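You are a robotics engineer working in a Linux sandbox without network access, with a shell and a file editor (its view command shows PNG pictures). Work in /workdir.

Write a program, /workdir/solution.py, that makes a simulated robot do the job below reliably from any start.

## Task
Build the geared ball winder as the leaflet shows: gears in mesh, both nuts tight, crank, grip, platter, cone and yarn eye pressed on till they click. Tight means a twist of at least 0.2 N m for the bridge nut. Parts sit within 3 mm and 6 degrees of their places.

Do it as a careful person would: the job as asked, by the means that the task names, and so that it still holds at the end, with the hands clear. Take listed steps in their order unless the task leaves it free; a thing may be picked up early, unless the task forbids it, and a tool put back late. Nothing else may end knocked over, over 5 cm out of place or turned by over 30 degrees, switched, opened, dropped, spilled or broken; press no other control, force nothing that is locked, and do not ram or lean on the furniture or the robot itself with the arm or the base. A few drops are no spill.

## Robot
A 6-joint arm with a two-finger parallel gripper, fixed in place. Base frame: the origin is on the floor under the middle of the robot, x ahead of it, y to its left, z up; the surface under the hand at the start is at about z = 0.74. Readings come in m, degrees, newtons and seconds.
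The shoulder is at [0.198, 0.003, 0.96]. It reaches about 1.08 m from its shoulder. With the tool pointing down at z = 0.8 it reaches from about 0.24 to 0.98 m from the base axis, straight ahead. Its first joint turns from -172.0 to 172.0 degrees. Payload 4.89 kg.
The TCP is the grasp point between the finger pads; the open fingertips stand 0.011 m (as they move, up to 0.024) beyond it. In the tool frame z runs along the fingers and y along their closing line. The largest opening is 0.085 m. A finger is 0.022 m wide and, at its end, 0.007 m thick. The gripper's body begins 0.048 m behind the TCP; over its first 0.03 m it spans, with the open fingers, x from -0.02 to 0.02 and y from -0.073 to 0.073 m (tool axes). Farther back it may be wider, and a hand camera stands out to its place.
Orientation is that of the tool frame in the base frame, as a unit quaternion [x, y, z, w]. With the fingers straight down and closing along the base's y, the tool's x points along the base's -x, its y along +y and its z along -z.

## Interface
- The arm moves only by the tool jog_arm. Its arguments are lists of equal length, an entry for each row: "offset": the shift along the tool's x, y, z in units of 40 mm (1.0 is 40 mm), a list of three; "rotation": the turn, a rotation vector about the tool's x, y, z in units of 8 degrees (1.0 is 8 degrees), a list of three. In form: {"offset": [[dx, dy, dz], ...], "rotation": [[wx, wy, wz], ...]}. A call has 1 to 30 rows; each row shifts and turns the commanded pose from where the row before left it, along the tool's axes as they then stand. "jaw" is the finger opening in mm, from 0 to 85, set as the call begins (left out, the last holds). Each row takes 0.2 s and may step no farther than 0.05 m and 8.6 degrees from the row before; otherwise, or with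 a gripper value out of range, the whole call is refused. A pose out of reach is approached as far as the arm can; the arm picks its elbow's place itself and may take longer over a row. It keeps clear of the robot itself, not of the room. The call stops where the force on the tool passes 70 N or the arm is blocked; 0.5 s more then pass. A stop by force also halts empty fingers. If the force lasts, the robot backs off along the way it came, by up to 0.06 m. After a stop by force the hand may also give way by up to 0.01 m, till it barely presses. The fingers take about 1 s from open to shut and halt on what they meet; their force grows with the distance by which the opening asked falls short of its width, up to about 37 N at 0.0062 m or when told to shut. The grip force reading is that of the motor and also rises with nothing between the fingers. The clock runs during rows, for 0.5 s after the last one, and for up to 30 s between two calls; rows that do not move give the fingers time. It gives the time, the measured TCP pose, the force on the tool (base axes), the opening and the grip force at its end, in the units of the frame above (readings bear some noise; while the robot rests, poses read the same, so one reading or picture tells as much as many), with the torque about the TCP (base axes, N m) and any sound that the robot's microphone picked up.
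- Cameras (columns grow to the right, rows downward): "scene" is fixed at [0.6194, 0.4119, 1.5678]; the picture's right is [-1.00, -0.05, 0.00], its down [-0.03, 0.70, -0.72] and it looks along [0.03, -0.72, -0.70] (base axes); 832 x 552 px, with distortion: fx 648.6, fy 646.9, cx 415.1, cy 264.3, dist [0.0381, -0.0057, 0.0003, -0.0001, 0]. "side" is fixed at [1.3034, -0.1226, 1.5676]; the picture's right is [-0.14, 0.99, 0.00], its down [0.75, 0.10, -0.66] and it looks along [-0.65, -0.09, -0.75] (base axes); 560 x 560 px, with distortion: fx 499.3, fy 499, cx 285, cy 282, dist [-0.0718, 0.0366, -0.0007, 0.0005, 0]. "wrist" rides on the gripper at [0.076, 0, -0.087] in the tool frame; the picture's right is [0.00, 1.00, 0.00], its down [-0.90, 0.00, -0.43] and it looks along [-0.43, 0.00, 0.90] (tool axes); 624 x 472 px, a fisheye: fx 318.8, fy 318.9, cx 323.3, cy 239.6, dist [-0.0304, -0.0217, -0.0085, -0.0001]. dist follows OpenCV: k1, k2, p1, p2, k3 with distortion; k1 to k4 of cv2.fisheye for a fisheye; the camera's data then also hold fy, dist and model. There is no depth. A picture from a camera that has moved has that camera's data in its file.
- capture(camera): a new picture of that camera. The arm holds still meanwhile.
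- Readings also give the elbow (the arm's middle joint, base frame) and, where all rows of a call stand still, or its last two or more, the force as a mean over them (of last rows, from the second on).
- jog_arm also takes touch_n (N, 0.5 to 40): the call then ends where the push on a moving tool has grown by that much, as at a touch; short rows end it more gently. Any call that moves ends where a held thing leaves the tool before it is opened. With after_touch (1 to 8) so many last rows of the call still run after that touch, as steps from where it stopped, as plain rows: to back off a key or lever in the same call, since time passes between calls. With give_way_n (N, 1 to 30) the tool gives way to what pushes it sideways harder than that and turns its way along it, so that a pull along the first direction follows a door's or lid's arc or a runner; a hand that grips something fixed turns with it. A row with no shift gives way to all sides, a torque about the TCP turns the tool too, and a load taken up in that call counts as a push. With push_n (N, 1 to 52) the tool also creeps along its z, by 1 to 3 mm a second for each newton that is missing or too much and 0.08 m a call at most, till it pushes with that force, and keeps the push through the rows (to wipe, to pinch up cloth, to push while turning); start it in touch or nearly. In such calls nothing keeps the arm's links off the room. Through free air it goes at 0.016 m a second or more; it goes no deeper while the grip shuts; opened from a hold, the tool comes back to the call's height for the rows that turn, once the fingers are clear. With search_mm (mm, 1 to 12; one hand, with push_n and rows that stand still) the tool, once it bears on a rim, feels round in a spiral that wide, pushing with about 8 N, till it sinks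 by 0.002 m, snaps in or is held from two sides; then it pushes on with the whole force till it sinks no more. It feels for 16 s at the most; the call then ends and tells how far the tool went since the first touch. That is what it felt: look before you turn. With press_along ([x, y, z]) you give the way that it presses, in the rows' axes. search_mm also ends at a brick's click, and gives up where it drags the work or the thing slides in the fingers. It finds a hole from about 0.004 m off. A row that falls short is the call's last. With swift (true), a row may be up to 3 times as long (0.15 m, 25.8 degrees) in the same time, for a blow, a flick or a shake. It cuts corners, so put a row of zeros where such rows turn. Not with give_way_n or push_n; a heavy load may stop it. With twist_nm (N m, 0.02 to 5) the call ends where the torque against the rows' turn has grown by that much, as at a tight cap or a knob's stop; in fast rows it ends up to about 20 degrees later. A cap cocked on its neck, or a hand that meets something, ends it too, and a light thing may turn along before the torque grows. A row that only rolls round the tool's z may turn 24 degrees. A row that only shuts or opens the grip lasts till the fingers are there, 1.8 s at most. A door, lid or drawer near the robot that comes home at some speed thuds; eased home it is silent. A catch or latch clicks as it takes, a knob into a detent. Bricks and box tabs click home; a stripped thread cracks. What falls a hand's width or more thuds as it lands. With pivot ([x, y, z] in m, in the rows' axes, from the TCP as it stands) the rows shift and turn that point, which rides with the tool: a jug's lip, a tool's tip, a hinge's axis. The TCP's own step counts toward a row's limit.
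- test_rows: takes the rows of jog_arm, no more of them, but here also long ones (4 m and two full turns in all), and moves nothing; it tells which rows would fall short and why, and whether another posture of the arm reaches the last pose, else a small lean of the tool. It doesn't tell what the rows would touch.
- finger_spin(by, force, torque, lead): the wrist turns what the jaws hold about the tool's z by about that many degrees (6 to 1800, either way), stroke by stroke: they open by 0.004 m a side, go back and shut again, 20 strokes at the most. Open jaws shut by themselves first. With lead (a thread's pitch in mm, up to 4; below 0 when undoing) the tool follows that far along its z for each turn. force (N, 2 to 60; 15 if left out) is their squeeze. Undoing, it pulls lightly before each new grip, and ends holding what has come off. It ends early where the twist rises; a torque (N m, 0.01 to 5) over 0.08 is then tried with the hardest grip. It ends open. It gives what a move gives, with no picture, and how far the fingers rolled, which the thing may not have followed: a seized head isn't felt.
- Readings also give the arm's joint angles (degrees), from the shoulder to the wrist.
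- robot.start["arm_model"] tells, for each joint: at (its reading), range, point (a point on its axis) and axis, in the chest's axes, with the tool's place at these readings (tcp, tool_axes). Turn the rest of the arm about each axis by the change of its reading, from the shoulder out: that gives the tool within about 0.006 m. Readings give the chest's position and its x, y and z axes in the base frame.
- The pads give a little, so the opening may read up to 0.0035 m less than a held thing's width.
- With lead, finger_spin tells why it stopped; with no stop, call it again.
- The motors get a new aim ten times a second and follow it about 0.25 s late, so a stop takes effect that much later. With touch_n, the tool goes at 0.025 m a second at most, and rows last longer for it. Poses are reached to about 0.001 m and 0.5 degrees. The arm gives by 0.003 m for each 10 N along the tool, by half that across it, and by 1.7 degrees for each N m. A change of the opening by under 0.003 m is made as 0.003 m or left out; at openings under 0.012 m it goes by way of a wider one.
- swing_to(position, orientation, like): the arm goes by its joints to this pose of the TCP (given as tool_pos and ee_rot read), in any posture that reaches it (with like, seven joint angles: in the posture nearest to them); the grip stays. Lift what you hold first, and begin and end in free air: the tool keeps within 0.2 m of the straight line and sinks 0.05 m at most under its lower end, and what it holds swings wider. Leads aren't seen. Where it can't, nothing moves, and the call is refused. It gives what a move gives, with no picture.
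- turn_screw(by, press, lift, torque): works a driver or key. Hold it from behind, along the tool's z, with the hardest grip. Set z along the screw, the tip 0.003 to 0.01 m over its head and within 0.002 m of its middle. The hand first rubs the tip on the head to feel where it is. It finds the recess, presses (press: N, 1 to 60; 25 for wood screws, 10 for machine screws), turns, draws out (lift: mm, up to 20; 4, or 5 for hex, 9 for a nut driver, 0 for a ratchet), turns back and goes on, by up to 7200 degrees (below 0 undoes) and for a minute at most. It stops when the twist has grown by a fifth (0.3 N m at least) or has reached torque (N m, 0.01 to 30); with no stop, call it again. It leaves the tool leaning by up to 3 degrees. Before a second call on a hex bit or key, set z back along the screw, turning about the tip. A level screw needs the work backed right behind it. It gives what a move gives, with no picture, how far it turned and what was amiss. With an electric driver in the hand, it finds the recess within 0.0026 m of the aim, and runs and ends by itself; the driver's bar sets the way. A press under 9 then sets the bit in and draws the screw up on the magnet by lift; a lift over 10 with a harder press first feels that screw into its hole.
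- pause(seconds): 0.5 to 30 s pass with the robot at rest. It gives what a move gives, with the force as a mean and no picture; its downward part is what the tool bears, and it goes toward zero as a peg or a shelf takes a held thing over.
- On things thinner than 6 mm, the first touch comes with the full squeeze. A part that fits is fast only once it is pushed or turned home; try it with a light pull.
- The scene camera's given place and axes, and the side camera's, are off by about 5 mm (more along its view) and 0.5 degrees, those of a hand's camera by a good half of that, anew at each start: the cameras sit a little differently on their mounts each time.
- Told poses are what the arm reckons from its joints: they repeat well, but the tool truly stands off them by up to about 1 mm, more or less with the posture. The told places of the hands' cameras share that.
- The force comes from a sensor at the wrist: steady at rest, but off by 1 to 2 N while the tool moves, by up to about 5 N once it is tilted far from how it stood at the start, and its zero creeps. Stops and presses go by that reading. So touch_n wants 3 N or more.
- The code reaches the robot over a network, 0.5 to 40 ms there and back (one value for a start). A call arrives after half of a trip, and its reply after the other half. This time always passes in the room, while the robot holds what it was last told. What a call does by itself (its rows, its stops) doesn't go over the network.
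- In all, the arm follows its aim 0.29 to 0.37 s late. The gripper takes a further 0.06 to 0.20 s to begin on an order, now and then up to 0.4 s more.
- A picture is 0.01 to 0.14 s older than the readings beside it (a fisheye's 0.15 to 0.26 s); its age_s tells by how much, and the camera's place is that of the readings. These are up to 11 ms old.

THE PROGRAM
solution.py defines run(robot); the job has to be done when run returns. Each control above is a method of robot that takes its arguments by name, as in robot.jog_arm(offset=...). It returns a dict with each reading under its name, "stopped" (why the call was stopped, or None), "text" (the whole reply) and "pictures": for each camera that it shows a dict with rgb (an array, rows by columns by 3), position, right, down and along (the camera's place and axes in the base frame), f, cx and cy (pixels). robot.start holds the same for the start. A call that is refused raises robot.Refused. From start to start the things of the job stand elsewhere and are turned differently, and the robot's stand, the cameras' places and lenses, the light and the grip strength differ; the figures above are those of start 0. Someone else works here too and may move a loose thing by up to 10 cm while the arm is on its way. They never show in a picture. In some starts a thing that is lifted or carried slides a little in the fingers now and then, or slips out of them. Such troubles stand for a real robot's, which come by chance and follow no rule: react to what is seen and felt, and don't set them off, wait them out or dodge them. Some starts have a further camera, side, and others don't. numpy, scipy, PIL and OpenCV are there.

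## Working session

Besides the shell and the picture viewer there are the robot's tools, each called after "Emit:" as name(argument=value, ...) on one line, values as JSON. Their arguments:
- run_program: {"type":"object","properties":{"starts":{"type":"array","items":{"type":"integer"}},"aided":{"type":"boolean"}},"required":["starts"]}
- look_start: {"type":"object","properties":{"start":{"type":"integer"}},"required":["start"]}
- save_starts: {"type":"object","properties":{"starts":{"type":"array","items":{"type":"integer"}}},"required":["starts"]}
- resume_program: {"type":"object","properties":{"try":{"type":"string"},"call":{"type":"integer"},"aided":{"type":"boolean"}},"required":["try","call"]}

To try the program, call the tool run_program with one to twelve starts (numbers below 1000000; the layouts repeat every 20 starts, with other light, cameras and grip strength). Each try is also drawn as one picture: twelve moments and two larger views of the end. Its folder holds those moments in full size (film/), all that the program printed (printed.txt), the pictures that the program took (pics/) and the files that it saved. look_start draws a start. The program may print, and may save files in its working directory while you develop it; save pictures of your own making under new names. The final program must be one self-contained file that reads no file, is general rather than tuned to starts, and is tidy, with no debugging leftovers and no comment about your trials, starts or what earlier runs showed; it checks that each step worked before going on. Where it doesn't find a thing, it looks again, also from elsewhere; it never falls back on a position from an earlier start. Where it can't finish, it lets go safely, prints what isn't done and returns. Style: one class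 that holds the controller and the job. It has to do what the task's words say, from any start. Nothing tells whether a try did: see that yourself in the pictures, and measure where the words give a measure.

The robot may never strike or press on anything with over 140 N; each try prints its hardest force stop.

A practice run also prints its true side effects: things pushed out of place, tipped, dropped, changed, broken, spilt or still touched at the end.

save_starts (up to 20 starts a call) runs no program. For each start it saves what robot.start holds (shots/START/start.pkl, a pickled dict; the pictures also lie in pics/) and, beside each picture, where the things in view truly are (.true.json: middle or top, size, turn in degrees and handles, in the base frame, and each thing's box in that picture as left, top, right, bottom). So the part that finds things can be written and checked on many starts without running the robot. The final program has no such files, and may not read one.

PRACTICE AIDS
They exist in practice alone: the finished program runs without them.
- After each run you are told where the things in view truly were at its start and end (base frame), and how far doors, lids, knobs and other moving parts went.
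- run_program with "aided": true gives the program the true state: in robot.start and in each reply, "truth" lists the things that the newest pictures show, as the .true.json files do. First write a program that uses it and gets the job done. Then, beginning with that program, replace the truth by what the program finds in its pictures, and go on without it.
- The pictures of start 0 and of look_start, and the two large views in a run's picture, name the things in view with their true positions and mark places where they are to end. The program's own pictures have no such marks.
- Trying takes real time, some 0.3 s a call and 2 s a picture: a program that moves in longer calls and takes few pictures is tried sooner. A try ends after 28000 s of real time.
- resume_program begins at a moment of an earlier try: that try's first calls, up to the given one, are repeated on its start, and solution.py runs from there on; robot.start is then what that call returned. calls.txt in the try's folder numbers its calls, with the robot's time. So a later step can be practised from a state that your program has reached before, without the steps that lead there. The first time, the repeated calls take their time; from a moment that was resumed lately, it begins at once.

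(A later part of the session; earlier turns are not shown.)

```bash
cd /workdir; python3 - <<'E'
import pickle,json,cv2,numpy as np
for i in range(20):
    seen={}
    for c in ('scene','side','wrist'):
        t=json.load(open(f'shots/{i}/pics/000_{c}.true.json'))
        for x in t['things']:
            if i==1 and 'ball' in x['name'] : print(c,x)
            seen[x['name']]=x
    p=np.array(seen['guide pillar']['centre'])
    s=''
    for n in('ball winder base','ball winder kit board'):
        if n in seen: s+=f" {seen[n]['centre']} {seen[n]['yaw']} rel {(np.array(seen[n]['centre'])-p).round(3)}"
    print(i,s)
    ks=set()
for c in ('scene','side','wrist'):
  for i in range(20):
    for x in json.load(open(f'shots/{i}/pics/000_{c}.true.json'))['things']:
        ks|=set(x.keys())
print(ks)
for x in json.load(open(f'shots/1/pics/000_wrist.true.json'))['things']: print(x)
E
```

```text
0 
1 
2 
3  [0.537, -0.318, 0.777] -135.0 rel [ 0.236  0.329 -0.015] [0.506, -0.286, 0.753] -135.0 rel [ 0.205  0.361 -0.039]
4 
5  [0.608, -0.247, 0.777] -135.0 rel [ 0.237  0.329 -0.015] [0.576, -0.216, 0.753] -135.0 rel [ 0.205  0.36  -0.039]
6  [0.538, -0.318, 0.777] -135.0 rel [ 0.237  0.329 -0.015] [0.506, -0.286, 0.753] -135.0 rel [ 0.205  0.361 -0.039]
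7  [0.538, -0.318, 0.777] -135.0 rel [ 0.237  0.329 -0.015]
8  [0.682, -0.321, 0.753] -135.0 rel [ 0.204  0.361 -0.039]
9  [0.608, -0.389, 0.777] -135.0 rel [ 0.236  0.329 -0.015] [0.576, -0.357, 0.753] -135.0 rel [ 0.204  0.361 -0.039]
10  [0.573, -0.353, 0.777] -135.0 rel [ 0.237  0.329 -0.015] [0.541, -0.322, 0.753] -135.0 rel [ 0.205  0.36  -0.039]
11 
12 
13 
14  [0.679, -0.318, 0.777] -135.0 rel [ 0.237  0.329 -0.015] [0.647, -0.286, 0.753] -135.0 rel [ 0.205  0.361 -0.039]
15  [0.644, -0.212, 0.777] -135.0 rel [ 0.237  0.329 -0.015] [0.612, -0.18, 0.753] -135.0 rel [ 0.205  0.361 -0.039]
16  [0.644, -0.283, 0.777] -135.0 rel [ 0.237  0.328 -0.015] [0.612, -0.251, 0.753] -135.0 rel [ 0.205  0.36  -0.039]
17 
18  [0.538, -0.389, 0.777] -135.0 rel [ 0.237  0.329 -0.015] [0.506, -0.357, 0.753] -135.0 rel [ 0.205  0.361 -0.039]
19  [0.502, -0.283, 0.777] -135.0 rel [ 0.237  0.329 -0.015] [0.47, -0.251, 0.753] -135.0 rel [ 0.205  0.361 -0.039]
{'size', 'name', 'lies_open', 'box', 'foot_top_z', 'own_corners', 'corners', 'top_z', 'tilt', 'centre', 'yaw'}
{'name': 'large gear', 'centre': [0.826, -0.131, 0.766], 'size': [0.095, 0.094, 0.036], 'yaw': -35.0, 'tilt': 0, 'foot_top_z': [0.748, 0.784]}
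{'name': 'middle gear', 'centre': [0.628, -0.008, 0.754], 'size': [0.053, 0.053, 0.012], 'yaw': 129.0, 'tilt': 0, 'foot_top_z': [0.748, 0.76], 'box': [526, 299, 549, 325]}
{'name': 'small gear', 'centre': [0.729, 0.011, 0.766], 'size': [0.041, 0.041, 0.036], 'yaw': 175.0, 'tilt': 0, 'foot_top_z': [0.748, 0.784], 'box': [518, 336, 538, 360]}
{'name': 'gear bridge', 'centre': [0.887, -0.003, 0.76], 'size': [0.054, 0.138, 0.008], 'yaw': -135.0, 'tilt': 0, 'foot_top_z': [0.756, 0.764]}
{'name': 'bridge spacer', 'centre': [0.514, -0.194, 0.755], 'size': [0.018, 0.018, 0.015], 'yaw': -100.0, 'tilt': 0, 'foot_top_z': [0.748, 0.763], 'box': [474, 263, 487, 276]}
{'name': 'bridge spacer', 'centre': [0.583, -0.041, 0.755], 'size': [0.018, 0.018, 0.015], 'yaw': 71.0, 'tilt': 0, 'foot_top_z': [0.748, 0.763], 'box': [529, 290, 539, 303]}
{'name': 'guide pillar', 'centre': [0.371, -0.576, 0.792], 'size': [0.012, 0.012, 0.085], 'yaw': -135.0, 'tilt': 0, 'foot_top_z': [0.75, 0.835], 'box': [217, 178, 241, 203]}
{'name': 'bridge nut', 'centre': [0.52, -0.128, 0.756], 'size': [0.027, 0.027, 0.016], 'yaw': 169.0, 'tilt': 0, 'foot_top_z': [0.748, 0.764], 'box': [502, 264, 518, 281]}
{'name': 'bridge nut', 'centre': [0.685, -0.111, 0.756], 'size': [0.027, 0.027, 0.016], 'yaw': -56.0, 'tilt': 0, 'foot_top_z': [0.748, 0.764], 'box': [486, 332, 501, 348]}
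{'name': 'winder crank', 'centre': [0.375, -0.316, 0.761], 'size': [0.077, 0.03, 0.026], 'yaw': -67.0, 'tilt': 0, 'foot_top_z': [0.748, 0.774], 'box': [399, 168, 451, 204]}
{'name': 'crank grip', 'centre': [0.383, -0.467, 0.76], 'size': [0.026, 0.026, 0.038], 'yaw': -91.0, 'tilt': 83, 'foot_top_z': [0.741, 0.779], 'box': [306, 174, 328, 204]}
{'name': 'cone platter', 'centre': [0.499, -0.442, 0.758], 'size': [0.08, 0.08, 0.021], 'yaw': -135.0, 'tilt': 0, 'foot_top_z': [0.748, 0.769], 'box': [308, 237, 360, 285]}
{'name': 'winding cone', 'centre': [0.292, -0.486, 0.769], 'size': [0.052, 0.046, 0.087], 'yaw': -30.0, 'tilt': 92, 'foot_top_z': [0.739, 0.799], 'box': [264, 101, 343, 153]}
{'name': 'yarn eye', 'centre': [0.305, -0.346, 0.756], 'size': [0.019, 0.018, 0.034], 'yaw': -146.0, 'tilt': 109, 'foot_top_z': [0.742, 0.77], 'box': [394, 123, 420, 148]}
{'name': 'cream napkin', 'centre': [0.343, -0.755, 0.762], 'corners': [[0.453, -0.739, 0.741], [0.341, -0.649, 0.743], [0.236, -0.816, 0.753], [0.346, -0.859, 0.746]], 'top_z': 0.809, 'own_corners': [[0.451, -0.764, 0.741], [0.337, -0.822, 0.741], [0.273, -0.848, 0.741], [0.36, -0.696, 0.785]], 'lies_open': 0.24, 'box': [78, 82, 200, 236]}
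```

```bash
cd /workdir; cat > lib.py <<'E'
import numpy as np, cv2, time, pickle, json
from scipy.spatial.transform import Rotation as Rot
def unit(v):
    v=np.asarray(v,float); return v/np.linalg.norm(v)
def rays(pic,uv):
    uv=np.asarray(uv,float).reshape(-1,1,2)
    K=np.array([[pic['f'],0,pic['cx']],[0,pic.get('fy',pic['f']),pic['cy']],[0,0,1]])
    d=np.asarray(pic.get('dist',np.zeros(5)),float)
    n=(cv2.fisheye.undistortPoints(uv,K,d) if pic.get('model')=='fisheye' else cv2.undistortPoints(uv,K,d)).reshape(-1,2)
    r=n[:,:1]*np.asarray(pic['right'])+n[:,1:]*np.asarray(pic['down'])+np.asarray(pic['along'])
    return r/np.linalg.norm(r,axis=1,keepdims=True)
def onz(pic,uv,z):
    r=rays(pic,uv); o=np.asarray(pic['position']); return o+r*((z-o[2])/r[:,2:])
def proj(pic,P):
    P=np.asarray(P,float); sh=P.shape[:-1]
    q=(P.reshape(-1,3)-pic['position'])@np.array([pic['right'],pic['down'],pic['along']]).T
    d=pic['dist']
    if pic['model']=='fisheye':
        r=np.hypot(q[:,0],q[:,1])+1e-12; t=np.arctan2(r,q[:,2]); t2=t*t
        s=t*(1+t2*(d[0]+t2*(d[1]+t2*(d[2]+t2*d[3]))))/r; x,y=q[:,0]*s,q[:,1]*s
    else:
        x,y=q[:,0]/q[:,2],q[:,1]/q[:,2]; r2=x*x+y*y; k=1+r2*(d[0]+r2*(d[1]+r2*d[4]))
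        x,y=x*k+2*d[2]*x*y+d[3]*(r2+2*x*x),y*k+d[2]*(r2+2*y*y)+2*d[3]*x*y
    return np.stack([x*pic['f']+pic['cx'],y*pic['fy']+pic['cy']],-1).reshape(*sh,2)
def tri(obs):
    A=np.zeros((3,3));b=np.zeros(3)
    for pic,uv in obs:
        r=rays(pic,uv)[0];M=np.eye(3)-np.outer(r,r);A+=M;b+=M@pic['position']
    return np.linalg.solve(A,b)
def loadpic(path):
    p=json.load(open(path+'.json')); p={k:(np.array(v) if isinstance(v,list) else v) for k,v in p.items()}
    p['rgb']=cv2.imread(path+'.png')[:,:,::-1].copy(); return p
def down(yaw,pitch=0):
    """tool x points along azimuth yaw (deg); pitch>0 swings the fingers away from tool x"""
    a=np.radians(yaw); x=np.array([np.cos(a),np.sin(a),0]); z=np.array([0,0,-1.]); y=np.cross(z,x)
    return np.stack([x,y,z],1)@Rot.from_rotvec([0,-np.radians(pitch),0]).as_matrix()
class Arm:
    def __init__(s,robot):
        s.r=robot; s.take(robot.start)
    def take(s,o):
        s.o=o; s.p=np.array(o['tool_pos']); s.R=Rot.from_quat(o['ee_rot']).as_matrix(); return o
    def rows(s,p,R,step=0.045,ang=8,p0=None,R0=None):
        p0=s.p if p0 is None else p0; R0=s.R if R0 is None else R0
        rv=Rot.from_matrix(R0.T@R).as_rotvec()
        n=int(max(1,np.ceil(np.linalg.norm(p-p0)/step),np.ceil(np.degrees(np.linalg.norm(rv))/ang)))
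        off=[];rot=[];Rc=R0
        for i in range(n):
            off.append((Rc.T@(p-p0)/n/0.04).tolist()); rot.append((np.degrees(rv)/n/8).tolist()); Rc=Rc@Rot.from_rotvec(rv/n).as_matrix()
        return off,rot
    def go(s,p,R=None,step=0.045,ang=8,**k):
        p=np.array(p,float); R=s.R if R is None else R
        off,rot=s.rows(p,R,step,ang)
        for i in range(0,len(off),30):
            t=time.time()
            o=s.take(s.r.jog_arm(offset=off[i:i+30],rotation=rot[i:i+30],**k))
            if o['stopped']: print('STOP',o['stopped']); break
        return o
    def err(s,p,R): return ((s.p-p)*1000).round(1), np.degrees(Rot.from_matrix(s.R@R.T).as_rotvec()).round(2)
    def look(s,cam='wrist'):
        return s.r.capture(camera=cam)['pictures'][cam]
E
python3 - <<'E'
from lib import *
s=pickle.load(open('shots/0/start.pkl','rb'))
sc,sd=s['pictures']['scene'],s['pictures']['side']
print(onz(sc,[[245,322],[426,216],[184,265]],0.74))
s=pickle.load(open('shots/8/start.pkl','rb'))
sc=s['pictures']['scene']
B=onz(sc,[[246,865-552],[457,780-552]],0.74);print(B)
from scipy.optimize import least_squares
e=unit(B[1]-B[0]);n=np.array([-e[1],e[0],0])
def f(x): return (proj(sc,B+n*x[0]+[0,0,x[1]])-[[170,670-552],[408,615-552]]).ravel()
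r=least_squares(f,[0.1,0.2]);print(r.x,r.fun,e,n)
E
```

```text
[[ 0.93680044 -0.28691673  0.74      ]
 [ 0.64389645 -0.57746687  0.74      ]
 [ 1.07921881 -0.41745015  0.74      ]]
[[ 0.96783947 -0.33433863  0.74      ]
 [ 0.66797268 -0.62955891  0.74      ]]
[0.1542925  0.26545473] [ 4.1760299  -0.48211156 -2.85072775 -0.3751772 ] [-7.12606232e-01 -7.01564223e-01 -2.63834427e-16] [ 0.70156422 -0.71260623  0.        ]
```

```bash
cd /workdir; cat > solution.py <<'E'
import sys; sys.path.insert(0,'/workdir')
from lib import *
def run(robot):
    a=Arm(robot)
    u=unit([1,1,0]); n=unit([1,-1,0]); Z=np.array([0,0,1.])
    mid=np.array([0.79,-0.432,0.74]); up=0.154*n+0.265*Z; nor=unit(-0.265*n+0.154*Z)
    R=down(135,34.5); cam=np.array([0.076,0,-0.087])
    o=a.go([0.5,-0.35,1.05],R); print(o['text'],list(o.keys()),list(o['pictures']))
    for row,h in enumerate([0.72,0.44,0.16]):
        cols=[0.15,0.05,-0.05,-0.15]
        for c in (cols if row%2==0 else cols[::-1]):
            p=mid+up*h+u*c+nor*0.145-R@cam
            t=time.time(); o=a.go(p,R); t1=time.time(); a.look(); print(row,c,a.err(p,R),o['clock'],t1-t,time.time()-t1)
    a.go(a.p-0.1*n+[0,0,0.1],R)
E
```

```text
(no output)
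```

Emit:
run_program(starts=[0])

```text
start 0: the program ran to its end; ended at 22 s after 26 calls; force stops 0; side effects: none; picture: runs/003_start0/film.png
truly, at the start (base frame, m): large gear middle [0.892, -0.159, 0.766], turned -42.0 degrees; middle gear middle [0.781, -0.138, 0.754], turned -135.0 degrees; small gear middle [0.841, -0.012, 0.766], turned -158.0 degrees; gear bridge middle [0.958, -0.074, 0.76], turned -135.0 degrees; bridge spacer middle [0.718, -0.12, 0.755], turned 67.0 degrees; bridge spacer middle [0.622, -0.213, 0.755], turned 172.0 degrees; guide pillar middle [0.442, -0.647, 0.792], turned -135.0 degrees; bridge nut middle [0.535, -0.23, 0.756], turned 94.0 degrees; bridge nut middle [0.809, -0.212, 0.756], turned 43.0 degrees; winder crank middle [0.397, -0.616, 0.761], turned 25.0 degrees; crank grip middle [0.45, -0.523, 0.76], turned 41.0 degrees; cone platter middle [0.537, -0.596, 0.758], turned 121.0 degrees; winding cone middle [0.242, -0.705, 0.759], turned 40.0 degrees; yarn eye middle [0.409, -0.403, 0.756], turned -113.0 degrees; cream napkin middle [0.414, -0.826, 0.762], its own corners [[0.521, -0.834, 0.741], [0.408, -0.893, 0.741], [0.343, -0.919, 0.741], [0.431, -0.766, 0.785]], 24% lying open
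truly, at the end (base frame, m): large gear middle [0.892, -0.159, 0.766], turned -42.0 degrees; middle gear middle [0.781, -0.138, 0.754], turned -135.0 degrees; small gear middle [0.841, -0.012, 0.766], turned -158.0 degrees; gear bridge middle [0.958, -0.074, 0.76], turned -135.0 degrees; bridge spacer middle [0.718, -0.12, 0.755], turned 67.0 degrees; bridge spacer middle [0.622, -0.213, 0.755], turned 172.0 degrees; guide pillar middle [0.442, -0.647, 0.792], turned -135.0 degrees; bridge nut middle [0.535, -0.23, 0.756], turned 94.0 degrees; bridge nut middle [0.809, -0.212, 0.756], turned 43.0 degrees; winder crank middle [0.397, -0.616, 0.761], turned 25.0 degrees; crank grip middle [0.45, -0.523, 0.76], turned 41.0 degrees; cone platter middle [0.537, -0.596, 0.758], turned 121.0 degrees; winding cone middle [0.242, -0.705, 0.759], turned 40.0 degrees; yarn eye middle [0.409, -0.403, 0.756], turned -113.0 degrees; ball winder base middle [0.679, -0.318, 0.777], turned -135.0 degrees; ball winder leaflet middle [0.858, -0.493, 0.873], turned -134.0 degrees
clock: 2.5
tool_pos: [0.5001, -0.3492, 1.0503]
ee_rot: [0.366, 0.882, -0.114, 0.274]
contact_force: [1.3, -0.6, -1.7]
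torque: [0.04, 0.07, -0.01]
finger_gap: 0.0851
finger_force: 0.1
joint angles: [-54.6, -2.8, 0.0, 121.9, 153.2, 84.7, -7.9]
elbow: [0.054, 0.0209, 1.3837]
joints allow a turn about the tool's z of: [180.0, -160.0]
chest position: [0.0001, 0.0002, 0.96]
chest axes: [[1.0, 0.0001, 0.0], [-0.0001, 1.0, -0.0001], [0.0, 0.0001, 1.0]] ['stopped', 'text', 'clock', 'tool_pos', 'ee_rot', 'contact_force', 'torque', 'finger_gap', 'finger_force', 'joint angles', 'elbow', "joints allow a turn about the tool's z of", 'chest position', 'chest axes', 'pictures'] []
0 0.15 (array([-0.7,  0.5,  0.4]), array([ 0.03, -0.03,  0.05])) 6.2 0.708176851272583 1.0280251502990723
0 0.05 (array([ 1. ,  0.4, -0.8]), array([ 0.03, -0.03,  0.05])) 8.3 0.4218428134918213 0.5990495681762695
0 -0.05 (array([-0.2, -0.3, -0.4]), array([ 0.03, -0.03,  0.05])) 9.7 0.29190731048583984 0.6259400844573975
0 -0.15 (array([-0.1, -0.1,  0.3]), array([-0.01, -0.13,  0.06])) 11.0 0.280458927154541 0.6630754470825195
1 -0.15 (array([-0.3,  0.3, -0. ]), array([-0.06, -0.23,  0.08])) 12.1 0.23642754554748535 0.7757513523101807
1 -0.05 (array([ 0.4,  0.5, -0.2]), array([-0.05,  0.44,  0.13])) 13.5 0.2893855571746826 0.6385371685028076
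1 0.05 (array([ 0.4, -1. ,  0.4]), array([ 0.04, -0.07, -0.43])) 14.8 0.3475532531738281 0.6320765018463135
1 0.15 (array([-0.5,  0.5, -0.4]), array([ 0.16, -0.08, -0.02])) 16.1 0.3250105381011963 0.5958538055419922
2 0.15 (array([-0.1, -0.5,  0.7]), array([ 0.12, -0.18, -0.01])) 17.1 0.23485350608825684 0.7786672115325928
2 0.05 (array([-0.2, -0. ,  0.8]), array([0.13, 0.21, 0.07])) 18.4 0.261796236038208 0.5640873908996582
2 -0.05 (array([ 0.1, -0.3,  0.1]), array([-0.33,  0.04,  0.11])) 19.7 0.2676854133605957 0.5699632167816162
2 -0.15 (array([ 0.1,  0.2, -0.1]), array([0.08, 0.11, 0.08])) 20.9 0.24925708770751953 0.547990083694458
```

```bash
cd /workdir; ls runs/003_start0 runs/003_start0/pics runs/003_start0/film; cat runs/003_start0/calls.txt | head -8; python3 - <<'E'
from lib import *
import glob
fs=sorted(glob.glob('runs/003_start0/pics/*wrist.png'))
fs=[f for f in fs if '/000' not in f]
u=unit([1,1,0]); n=unit([1,-1,0]); Z=np.array([0,0,1.])
mid=np.array([0.79,-0.432,0.74]); up=0.154*n+0.265*Z
out=[]
for k,f in enumerate(fs):
    p=loadpic(f[:-4]); row=k//4; c=[0.15,0.05,-0.05,-0.15][k%4 if row%2==0 else 3-k%4]; h=[0.72,0.44,0.16][row]
    gx,gy=np.meshgrid(np.linspace(-0.065,0.065,650),np.linspace(-0.055,0.055,550))
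    P=mid+up*h+u*c-gx[...,None]*u-gy[...,None]*unit(up)
    m=proj(p,P).astype(np.float32)
    out.append((row,-c,cv2.remap(p['rgb'][:,:,::-1],m[...,0],m[...,1],cv2.INTER_CUBIC)))
out=[o[2] for o in sorted(out,key=lambda o:o[:2])]
cv2.imwrite('v/leafA.jpg',np.vstack([np.hstack(out[0:3]),np.hstack(out[3:6])]))
cv2.imwrite('v/leafB.jpg',np.vstack([np.hstack(out[6:9]),np.hstack(out[9:12])]))
E
```

```text
runs/003_start0:
calls.txt
film
film.png
pics
printed.txt
solution.py

runs/003_start0/film:
00_0s.png
01_0s.png
02_6s.png
03_6s.png
04_12s.png
05_12s.png
06_17s.png
07_17s.png
08_22s.png
09_22s.png
10_22s.png
11_22s.png

runs/003_start0/pics:
000_scene.json
000_scene.png
000_side.json
000_side.png
000_wrist.json
000_wrist.png
004_wrist.json
004_wrist.png
006_wrist.json
006_wrist.png
008_wrist.json
008_wrist.png
010_wrist.json
010_wrist.png
013_wrist.json
013_wrist.png
015_wrist.json
015_wrist.png
017_wrist.json
017_wrist.png
019_wrist.json
019_wrist.png
022_wrist.json
022_wrist.png
024_wrist.json
024_wrist.png
026_wrist.json
026_wrist.png
028_wrist.json
028_wrist.png
1 2.5 s jog_arm
2 6.2 s jog_arm
3 6.2 s capture
4 8.3 s jog_arm
5 8.4 s capture
6 9.7 s jog_arm
7 9.8 s capture
8 11.0 s jog_arm
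```

View /workdir/v/leafA.jpg

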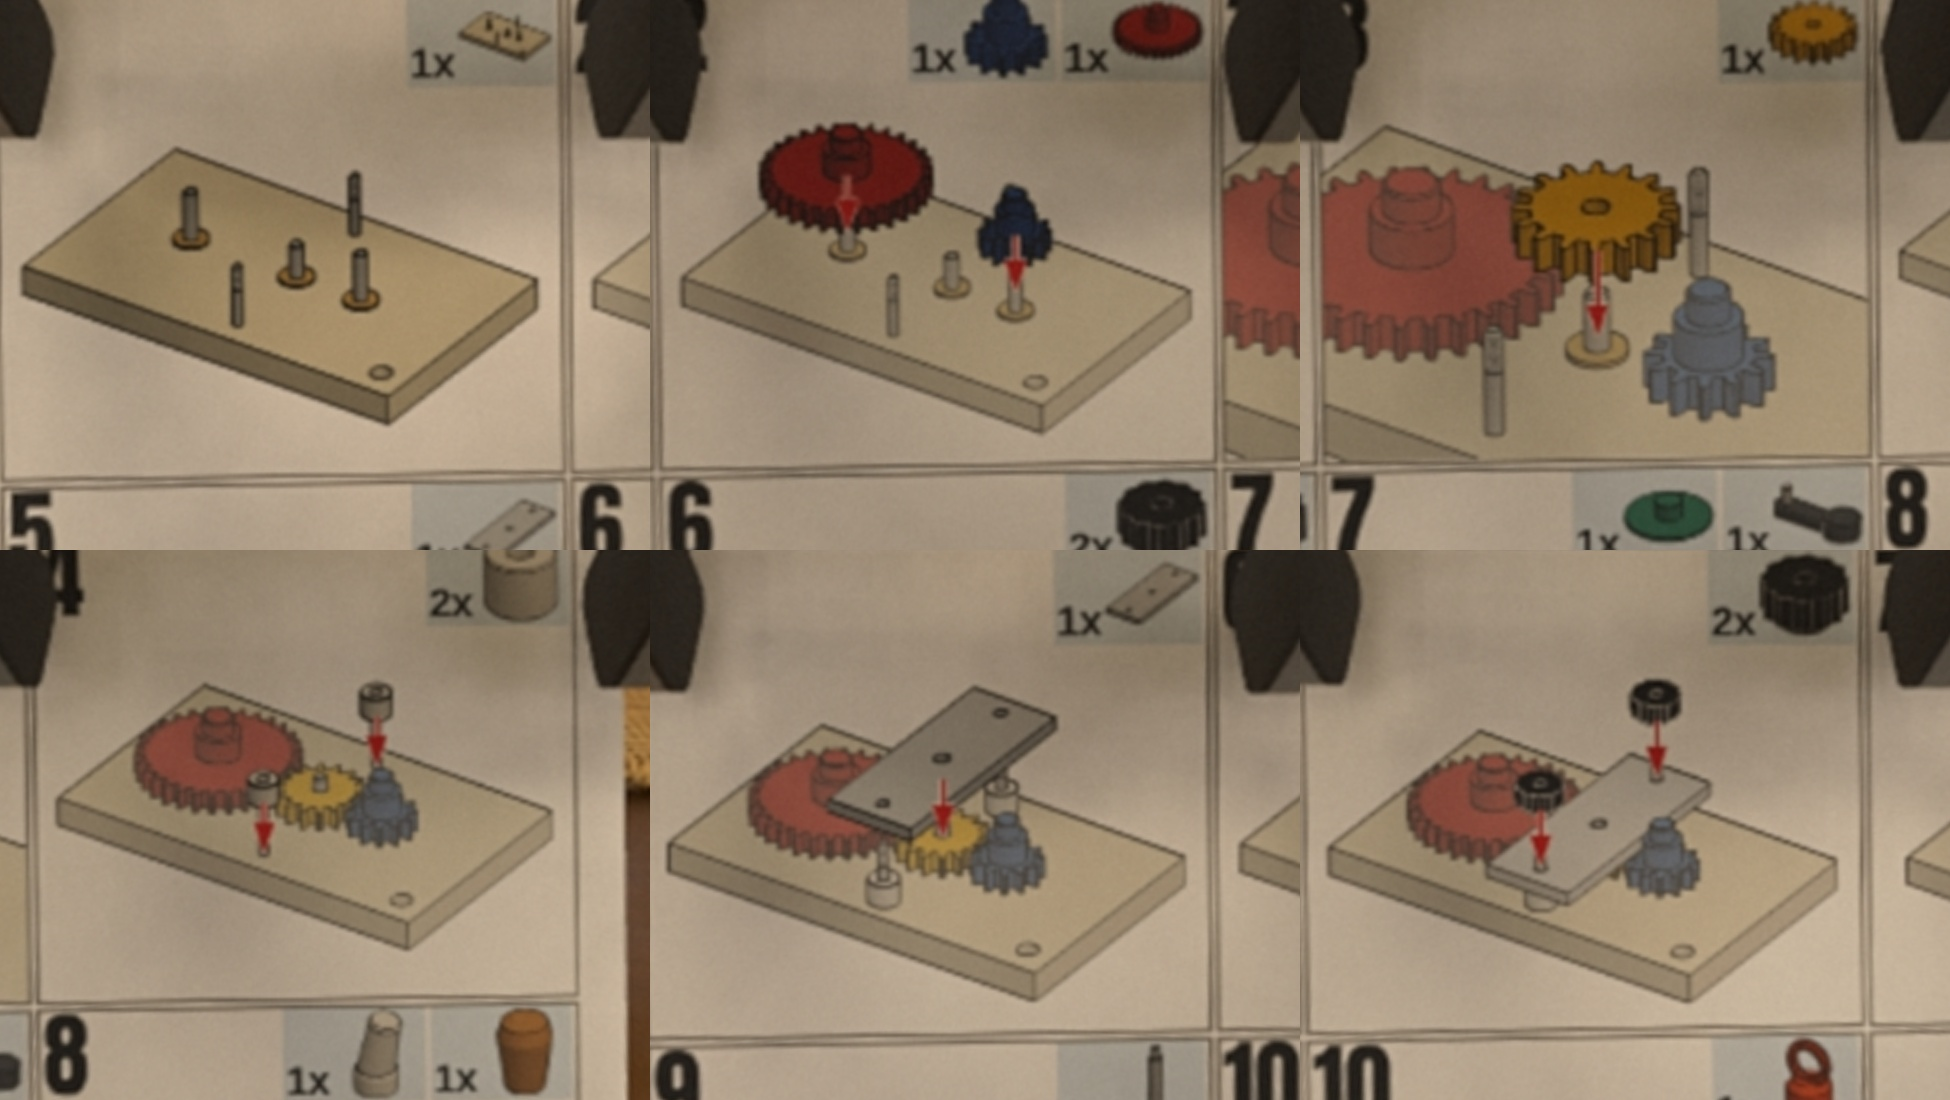

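View /workdir/v/leafB.jpg

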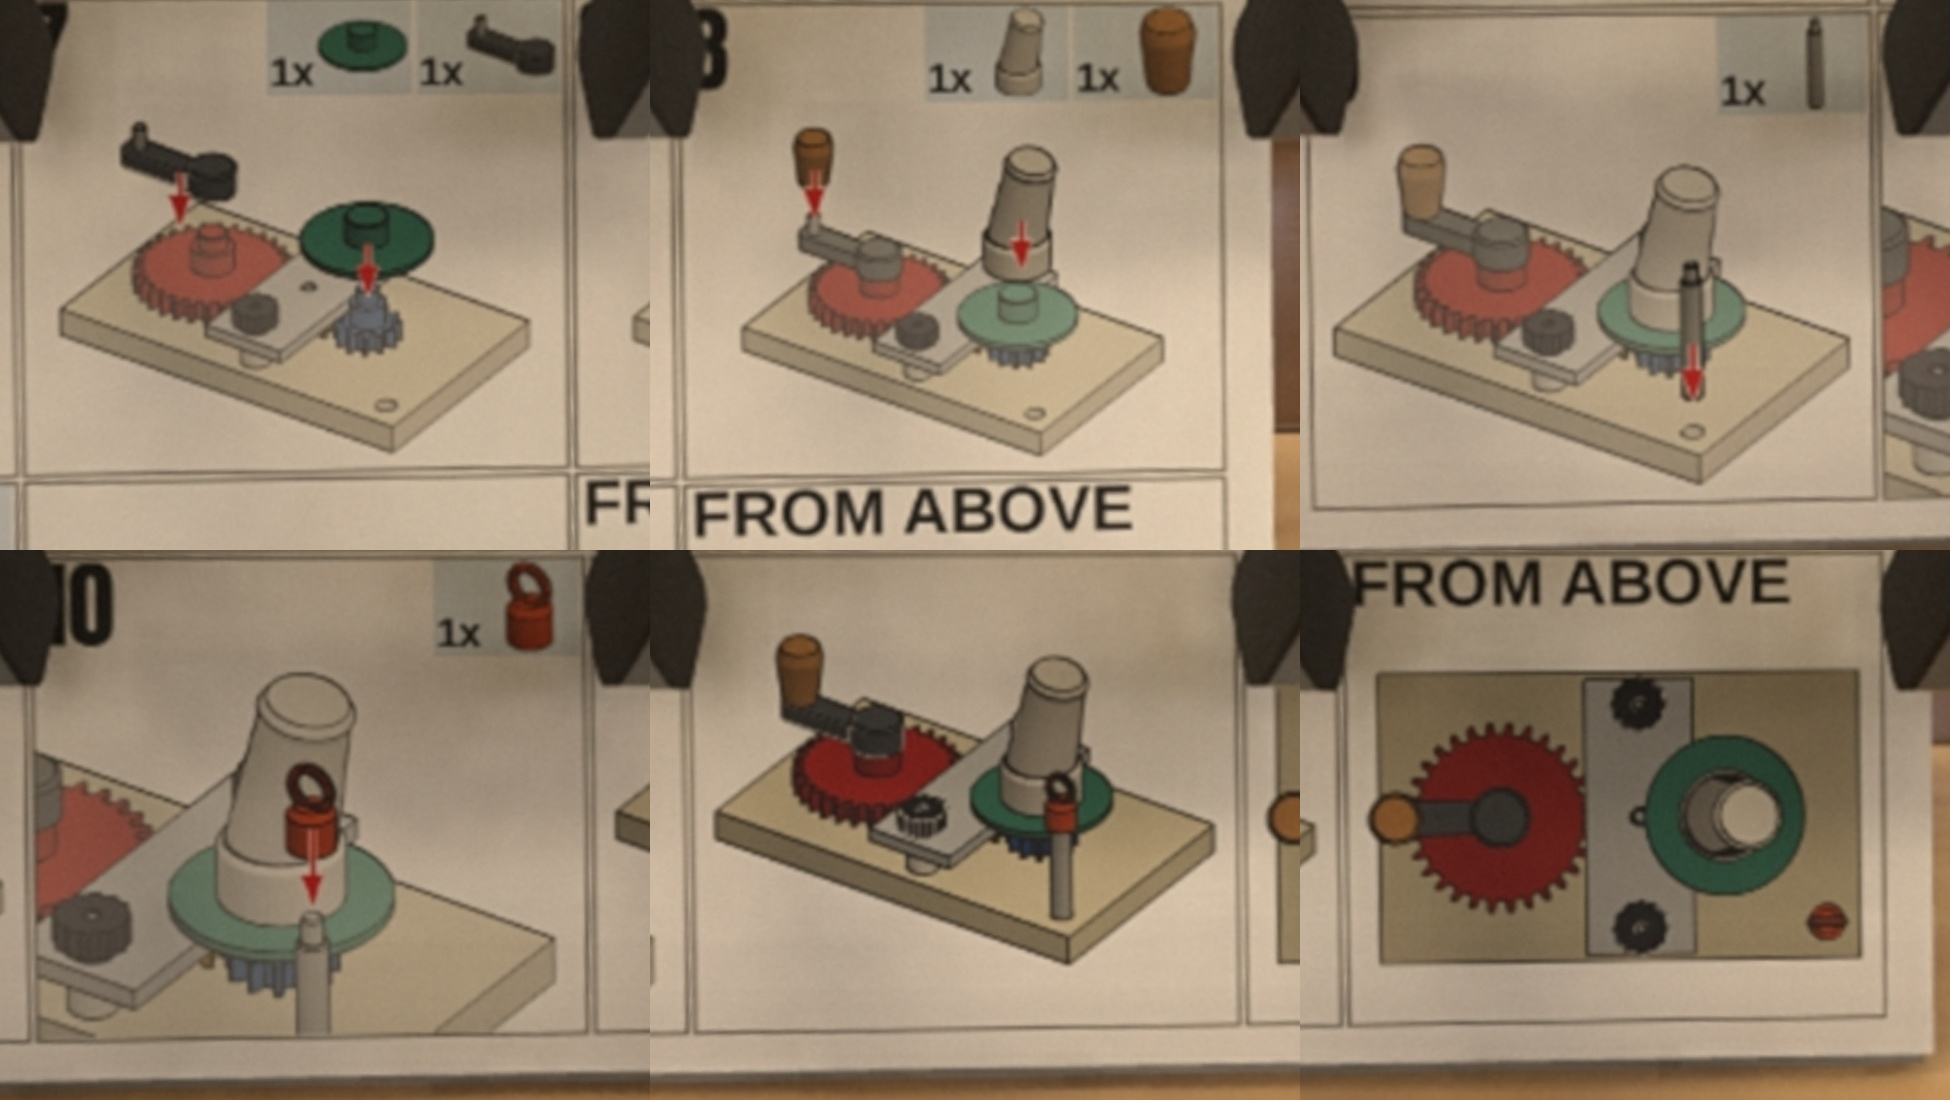

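```bash
cd /workdir
cat > solution.py <<'E'
import sys; sys.path.insert(0,'/workdir')
from lib import *
def run(robot):
    a=Arm(robot)
    T=robot.start['truth']; print(type(T), str(T)[:300])
    T=json.load(open('/workdir/shots/15/pics/000_scene.true.json'))['things']
    cam=np.array([0.076,0,-0.087]); al=unit([-0.43,0,0.9])
    log=[]
    a.go([0.5,-0.3,1.0],down(135))
    def view(name,X,yaw,pitch,d):
        R=down(yaw,pitch); p=X-R@al*d-R@cam
        p[2]=max(p[2],0.83 if name!='guide pillar' else 0.87)
        if np.linalg.norm((p-a.p)[:2])>0.08: 
            a.go([a.p[0],a.p[1],max(a.p[2],0.9)]); a.go([p[0],p[1],max(0.9,p[2])],R)
        a.go(p,R); pic=a.look(); log.append((name,X,yaw,pitch,pic,a.p,a.R))
    seen=set()
    for t in T:
        n=t['name']
        if n in seen or 'board' in n or 'leaflet' in n or 'napkin' in n: continue
        seen.add(n); X=np.array(t['centre'])
        d=0.2 if 'base' in n else 0.14
        for yaw,pitch in ((135,-25),(135,25),(70,25),(200,25)):
            view(n,X,yaw,pitch,d)
    pickle.dump(log,open('views.pkl','wb'))
E
python3 -c "
import json
print([t['name'] for t in json.load(open('/workdir/shots/15/pics/000_scene.true.json'))['things']])"
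```

```text
['large gear', 'middle gear', 'small gear', 'gear bridge', 'bridge spacer', 'bridge spacer', 'guide pillar', 'bridge nut', 'bridge nut', 'winder crank', 'crank grip', 'cone platter', 'winding cone', 'yarn eye', 'ball winder base', 'ball winder kit board']
```

Emit:
run_program(starts=[15], aided=true)

```text
start 15: the program ran to its end; ended at 182 s after 131 calls; force stops 0; side effects: none; picture: runs/004_start15/film.png
truly, at the start (base frame, m): large gear middle [0.845, -0.095, 0.766], turned -135.0 degrees; middle gear middle [0.699, 0.012, 0.754], turned -132.0 degrees; small gear middle [0.919, -0.055, 0.766], turned -46.0 degrees; gear bridge middle [0.923, 0.032, 0.76], turned -135.0 degrees; bridge spacer middle [0.731, -0.272, 0.755], turned -99.0 degrees; bridge spacer middle [0.717, -0.075, 0.755], turned 7.0 degrees; guide pillar middle [0.407, -0.541, 0.792], turned -135.0 degrees; bridge nut middle [0.554, -0.13, 0.756], turned -56.0 degrees; bridge nut middle [0.602, -0.056, 0.756], turned 104.0 degrees; winder crank middle [0.292, -0.348, 0.761], turned 69.0 degrees; crank grip middle [0.383, -0.448, 0.76], turned -167.0 degrees; cone platter middle [0.487, -0.505, 0.758], turned -150.0 degrees; winding cone middle [0.44, -0.354, 0.77], turned 130.0 degrees; yarn eye middle [0.328, -0.273, 0.756], turned -13.0 degrees; ball winder base middle [0.644, -0.212, 0.777], turned -135.0 degrees; ball winder kit board middle [0.612, -0.18, 0.753], turned -135.0 degrees
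truly, at the end (base frame, m): large gear middle [0.845, -0.095, 0.766], turned -135.0 degrees; middle gear middle [0.699, 0.012, 0.754], turned -132.0 degrees; small gear middle [0.919, -0.055, 0.766], turned -46.0 degrees; gear bridge middle [0.923, 0.032, 0.76], turned -135.0 degrees; bridge spacer middle [0.731, -0.272, 0.755], turned -99.0 degrees; bridge spacer middle [0.717, -0.075, 0.755], turned 7.0 degrees; guide pillar middle [0.407, -0.541, 0.792], turned -135.0 degrees; bridge nut middle [0.554, -0.13, 0.756], turned -56.0 degrees; bridge nut middle [0.602, -0.056, 0.756], turned 104.0 degrees; winder crank middle [0.292, -0.348, 0.761], turned 69.0 degrees; crank grip middle [0.383, -0.448, 0.76], turned -167.0 degrees; cone platter middle [0.487, -0.505, 0.758], turned -150.0 degrees; winding cone middle [0.44, -0.354, 0.77], turned 130.0 degrees; yarn eye middle [0.328, -0.273, 0.756], turned -13.0 degrees; ball winder base middle [0.644, -0.212, 0.777], turned -135.0 degrees; ball winder kit board middle [0.612, -0.18, 0.753], turned -135.0 degrees
<class 'list'> [{'name': 'large gear', 'centre': [0.845, -0.095, 0.766], 'size': [0.095, 0.094, 0.036], 'yaw': -135.0, 'tilt': 0, 'foot_top_z': [0.748, 0.784]}, {'name': 'middle gear', 'centre': [0.699, 0.012, 0.754], 'size': [0.053, 0.053, 0.012], 'yaw': -132.0, 'tilt': 0, 'foot_top_z': [0.748, 0.76]}, {'name': '
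```

```bash
cd /workdir; ls runs/004_start15; cat >> lib.py <<'E'
def vview(pic,X,half,N=480,gain=1.0,grid=0):
    """pinhole crop centred on X, half-width in metres at X's distance"""
    X=np.asarray(X,float); w=unit(X-pic['position']); r=unit(pic['right']-w*(w@pic['right'])); d=np.cross(w,r)
    g=np.linspace(-half,half,N); gx,gy=np.meshgrid(g,g)
    m=proj(pic,X+gx[...,None]*r+gy[...,None]*d).astype(np.float32)
    im=cv2.remap(np.ascontiguousarray(pic['rgb'][:,:,::-1]),m[...,0],m[...,1],cv2.INTER_CUBIC)
    return (255*(im/255.)**(1/gain)).astype(np.uint8)
E
python3 - <<'E'
from lib import *
L=pickle.load(open('runs/004_start15/views.pkl','rb'))
H={'large gear':.055,'middle gear':.032,'small gear':.03,'gear bridge':.085,'bridge spacer':.018,'guide pillar':.06,'bridge nut':.02,'winder crank':.05,'crank grip':.028,'cone platter':.05,'winding cone':.06,'yarn eye':.025,'ball winder base':.1}
rows=[]
for i in range(0,len(L),4):
    rows.append(np.hstack([vview(l[4],l[1],H[l[0]],400,1.5) for l in L[i:i+4]])); print(L[i][0])
cv2.imwrite('v/a.jpg',np.vstack(rows[:4]));cv2.imwrite('v/b.jpg',np.vstack(rows[4:8]));cv2.imwrite('v/c.jpg',np.vstack(rows[8:]))
E
```

```text
calls.txt
film
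film.png
pics
printed.txt
solution.py
views.pkl
large gear
middle gear
small gear
gear bridge
bridge spacer
guide pillar
bridge nut
winder crank
crank grip
cone platter
winding cone
yarn eye
ball winder base
```

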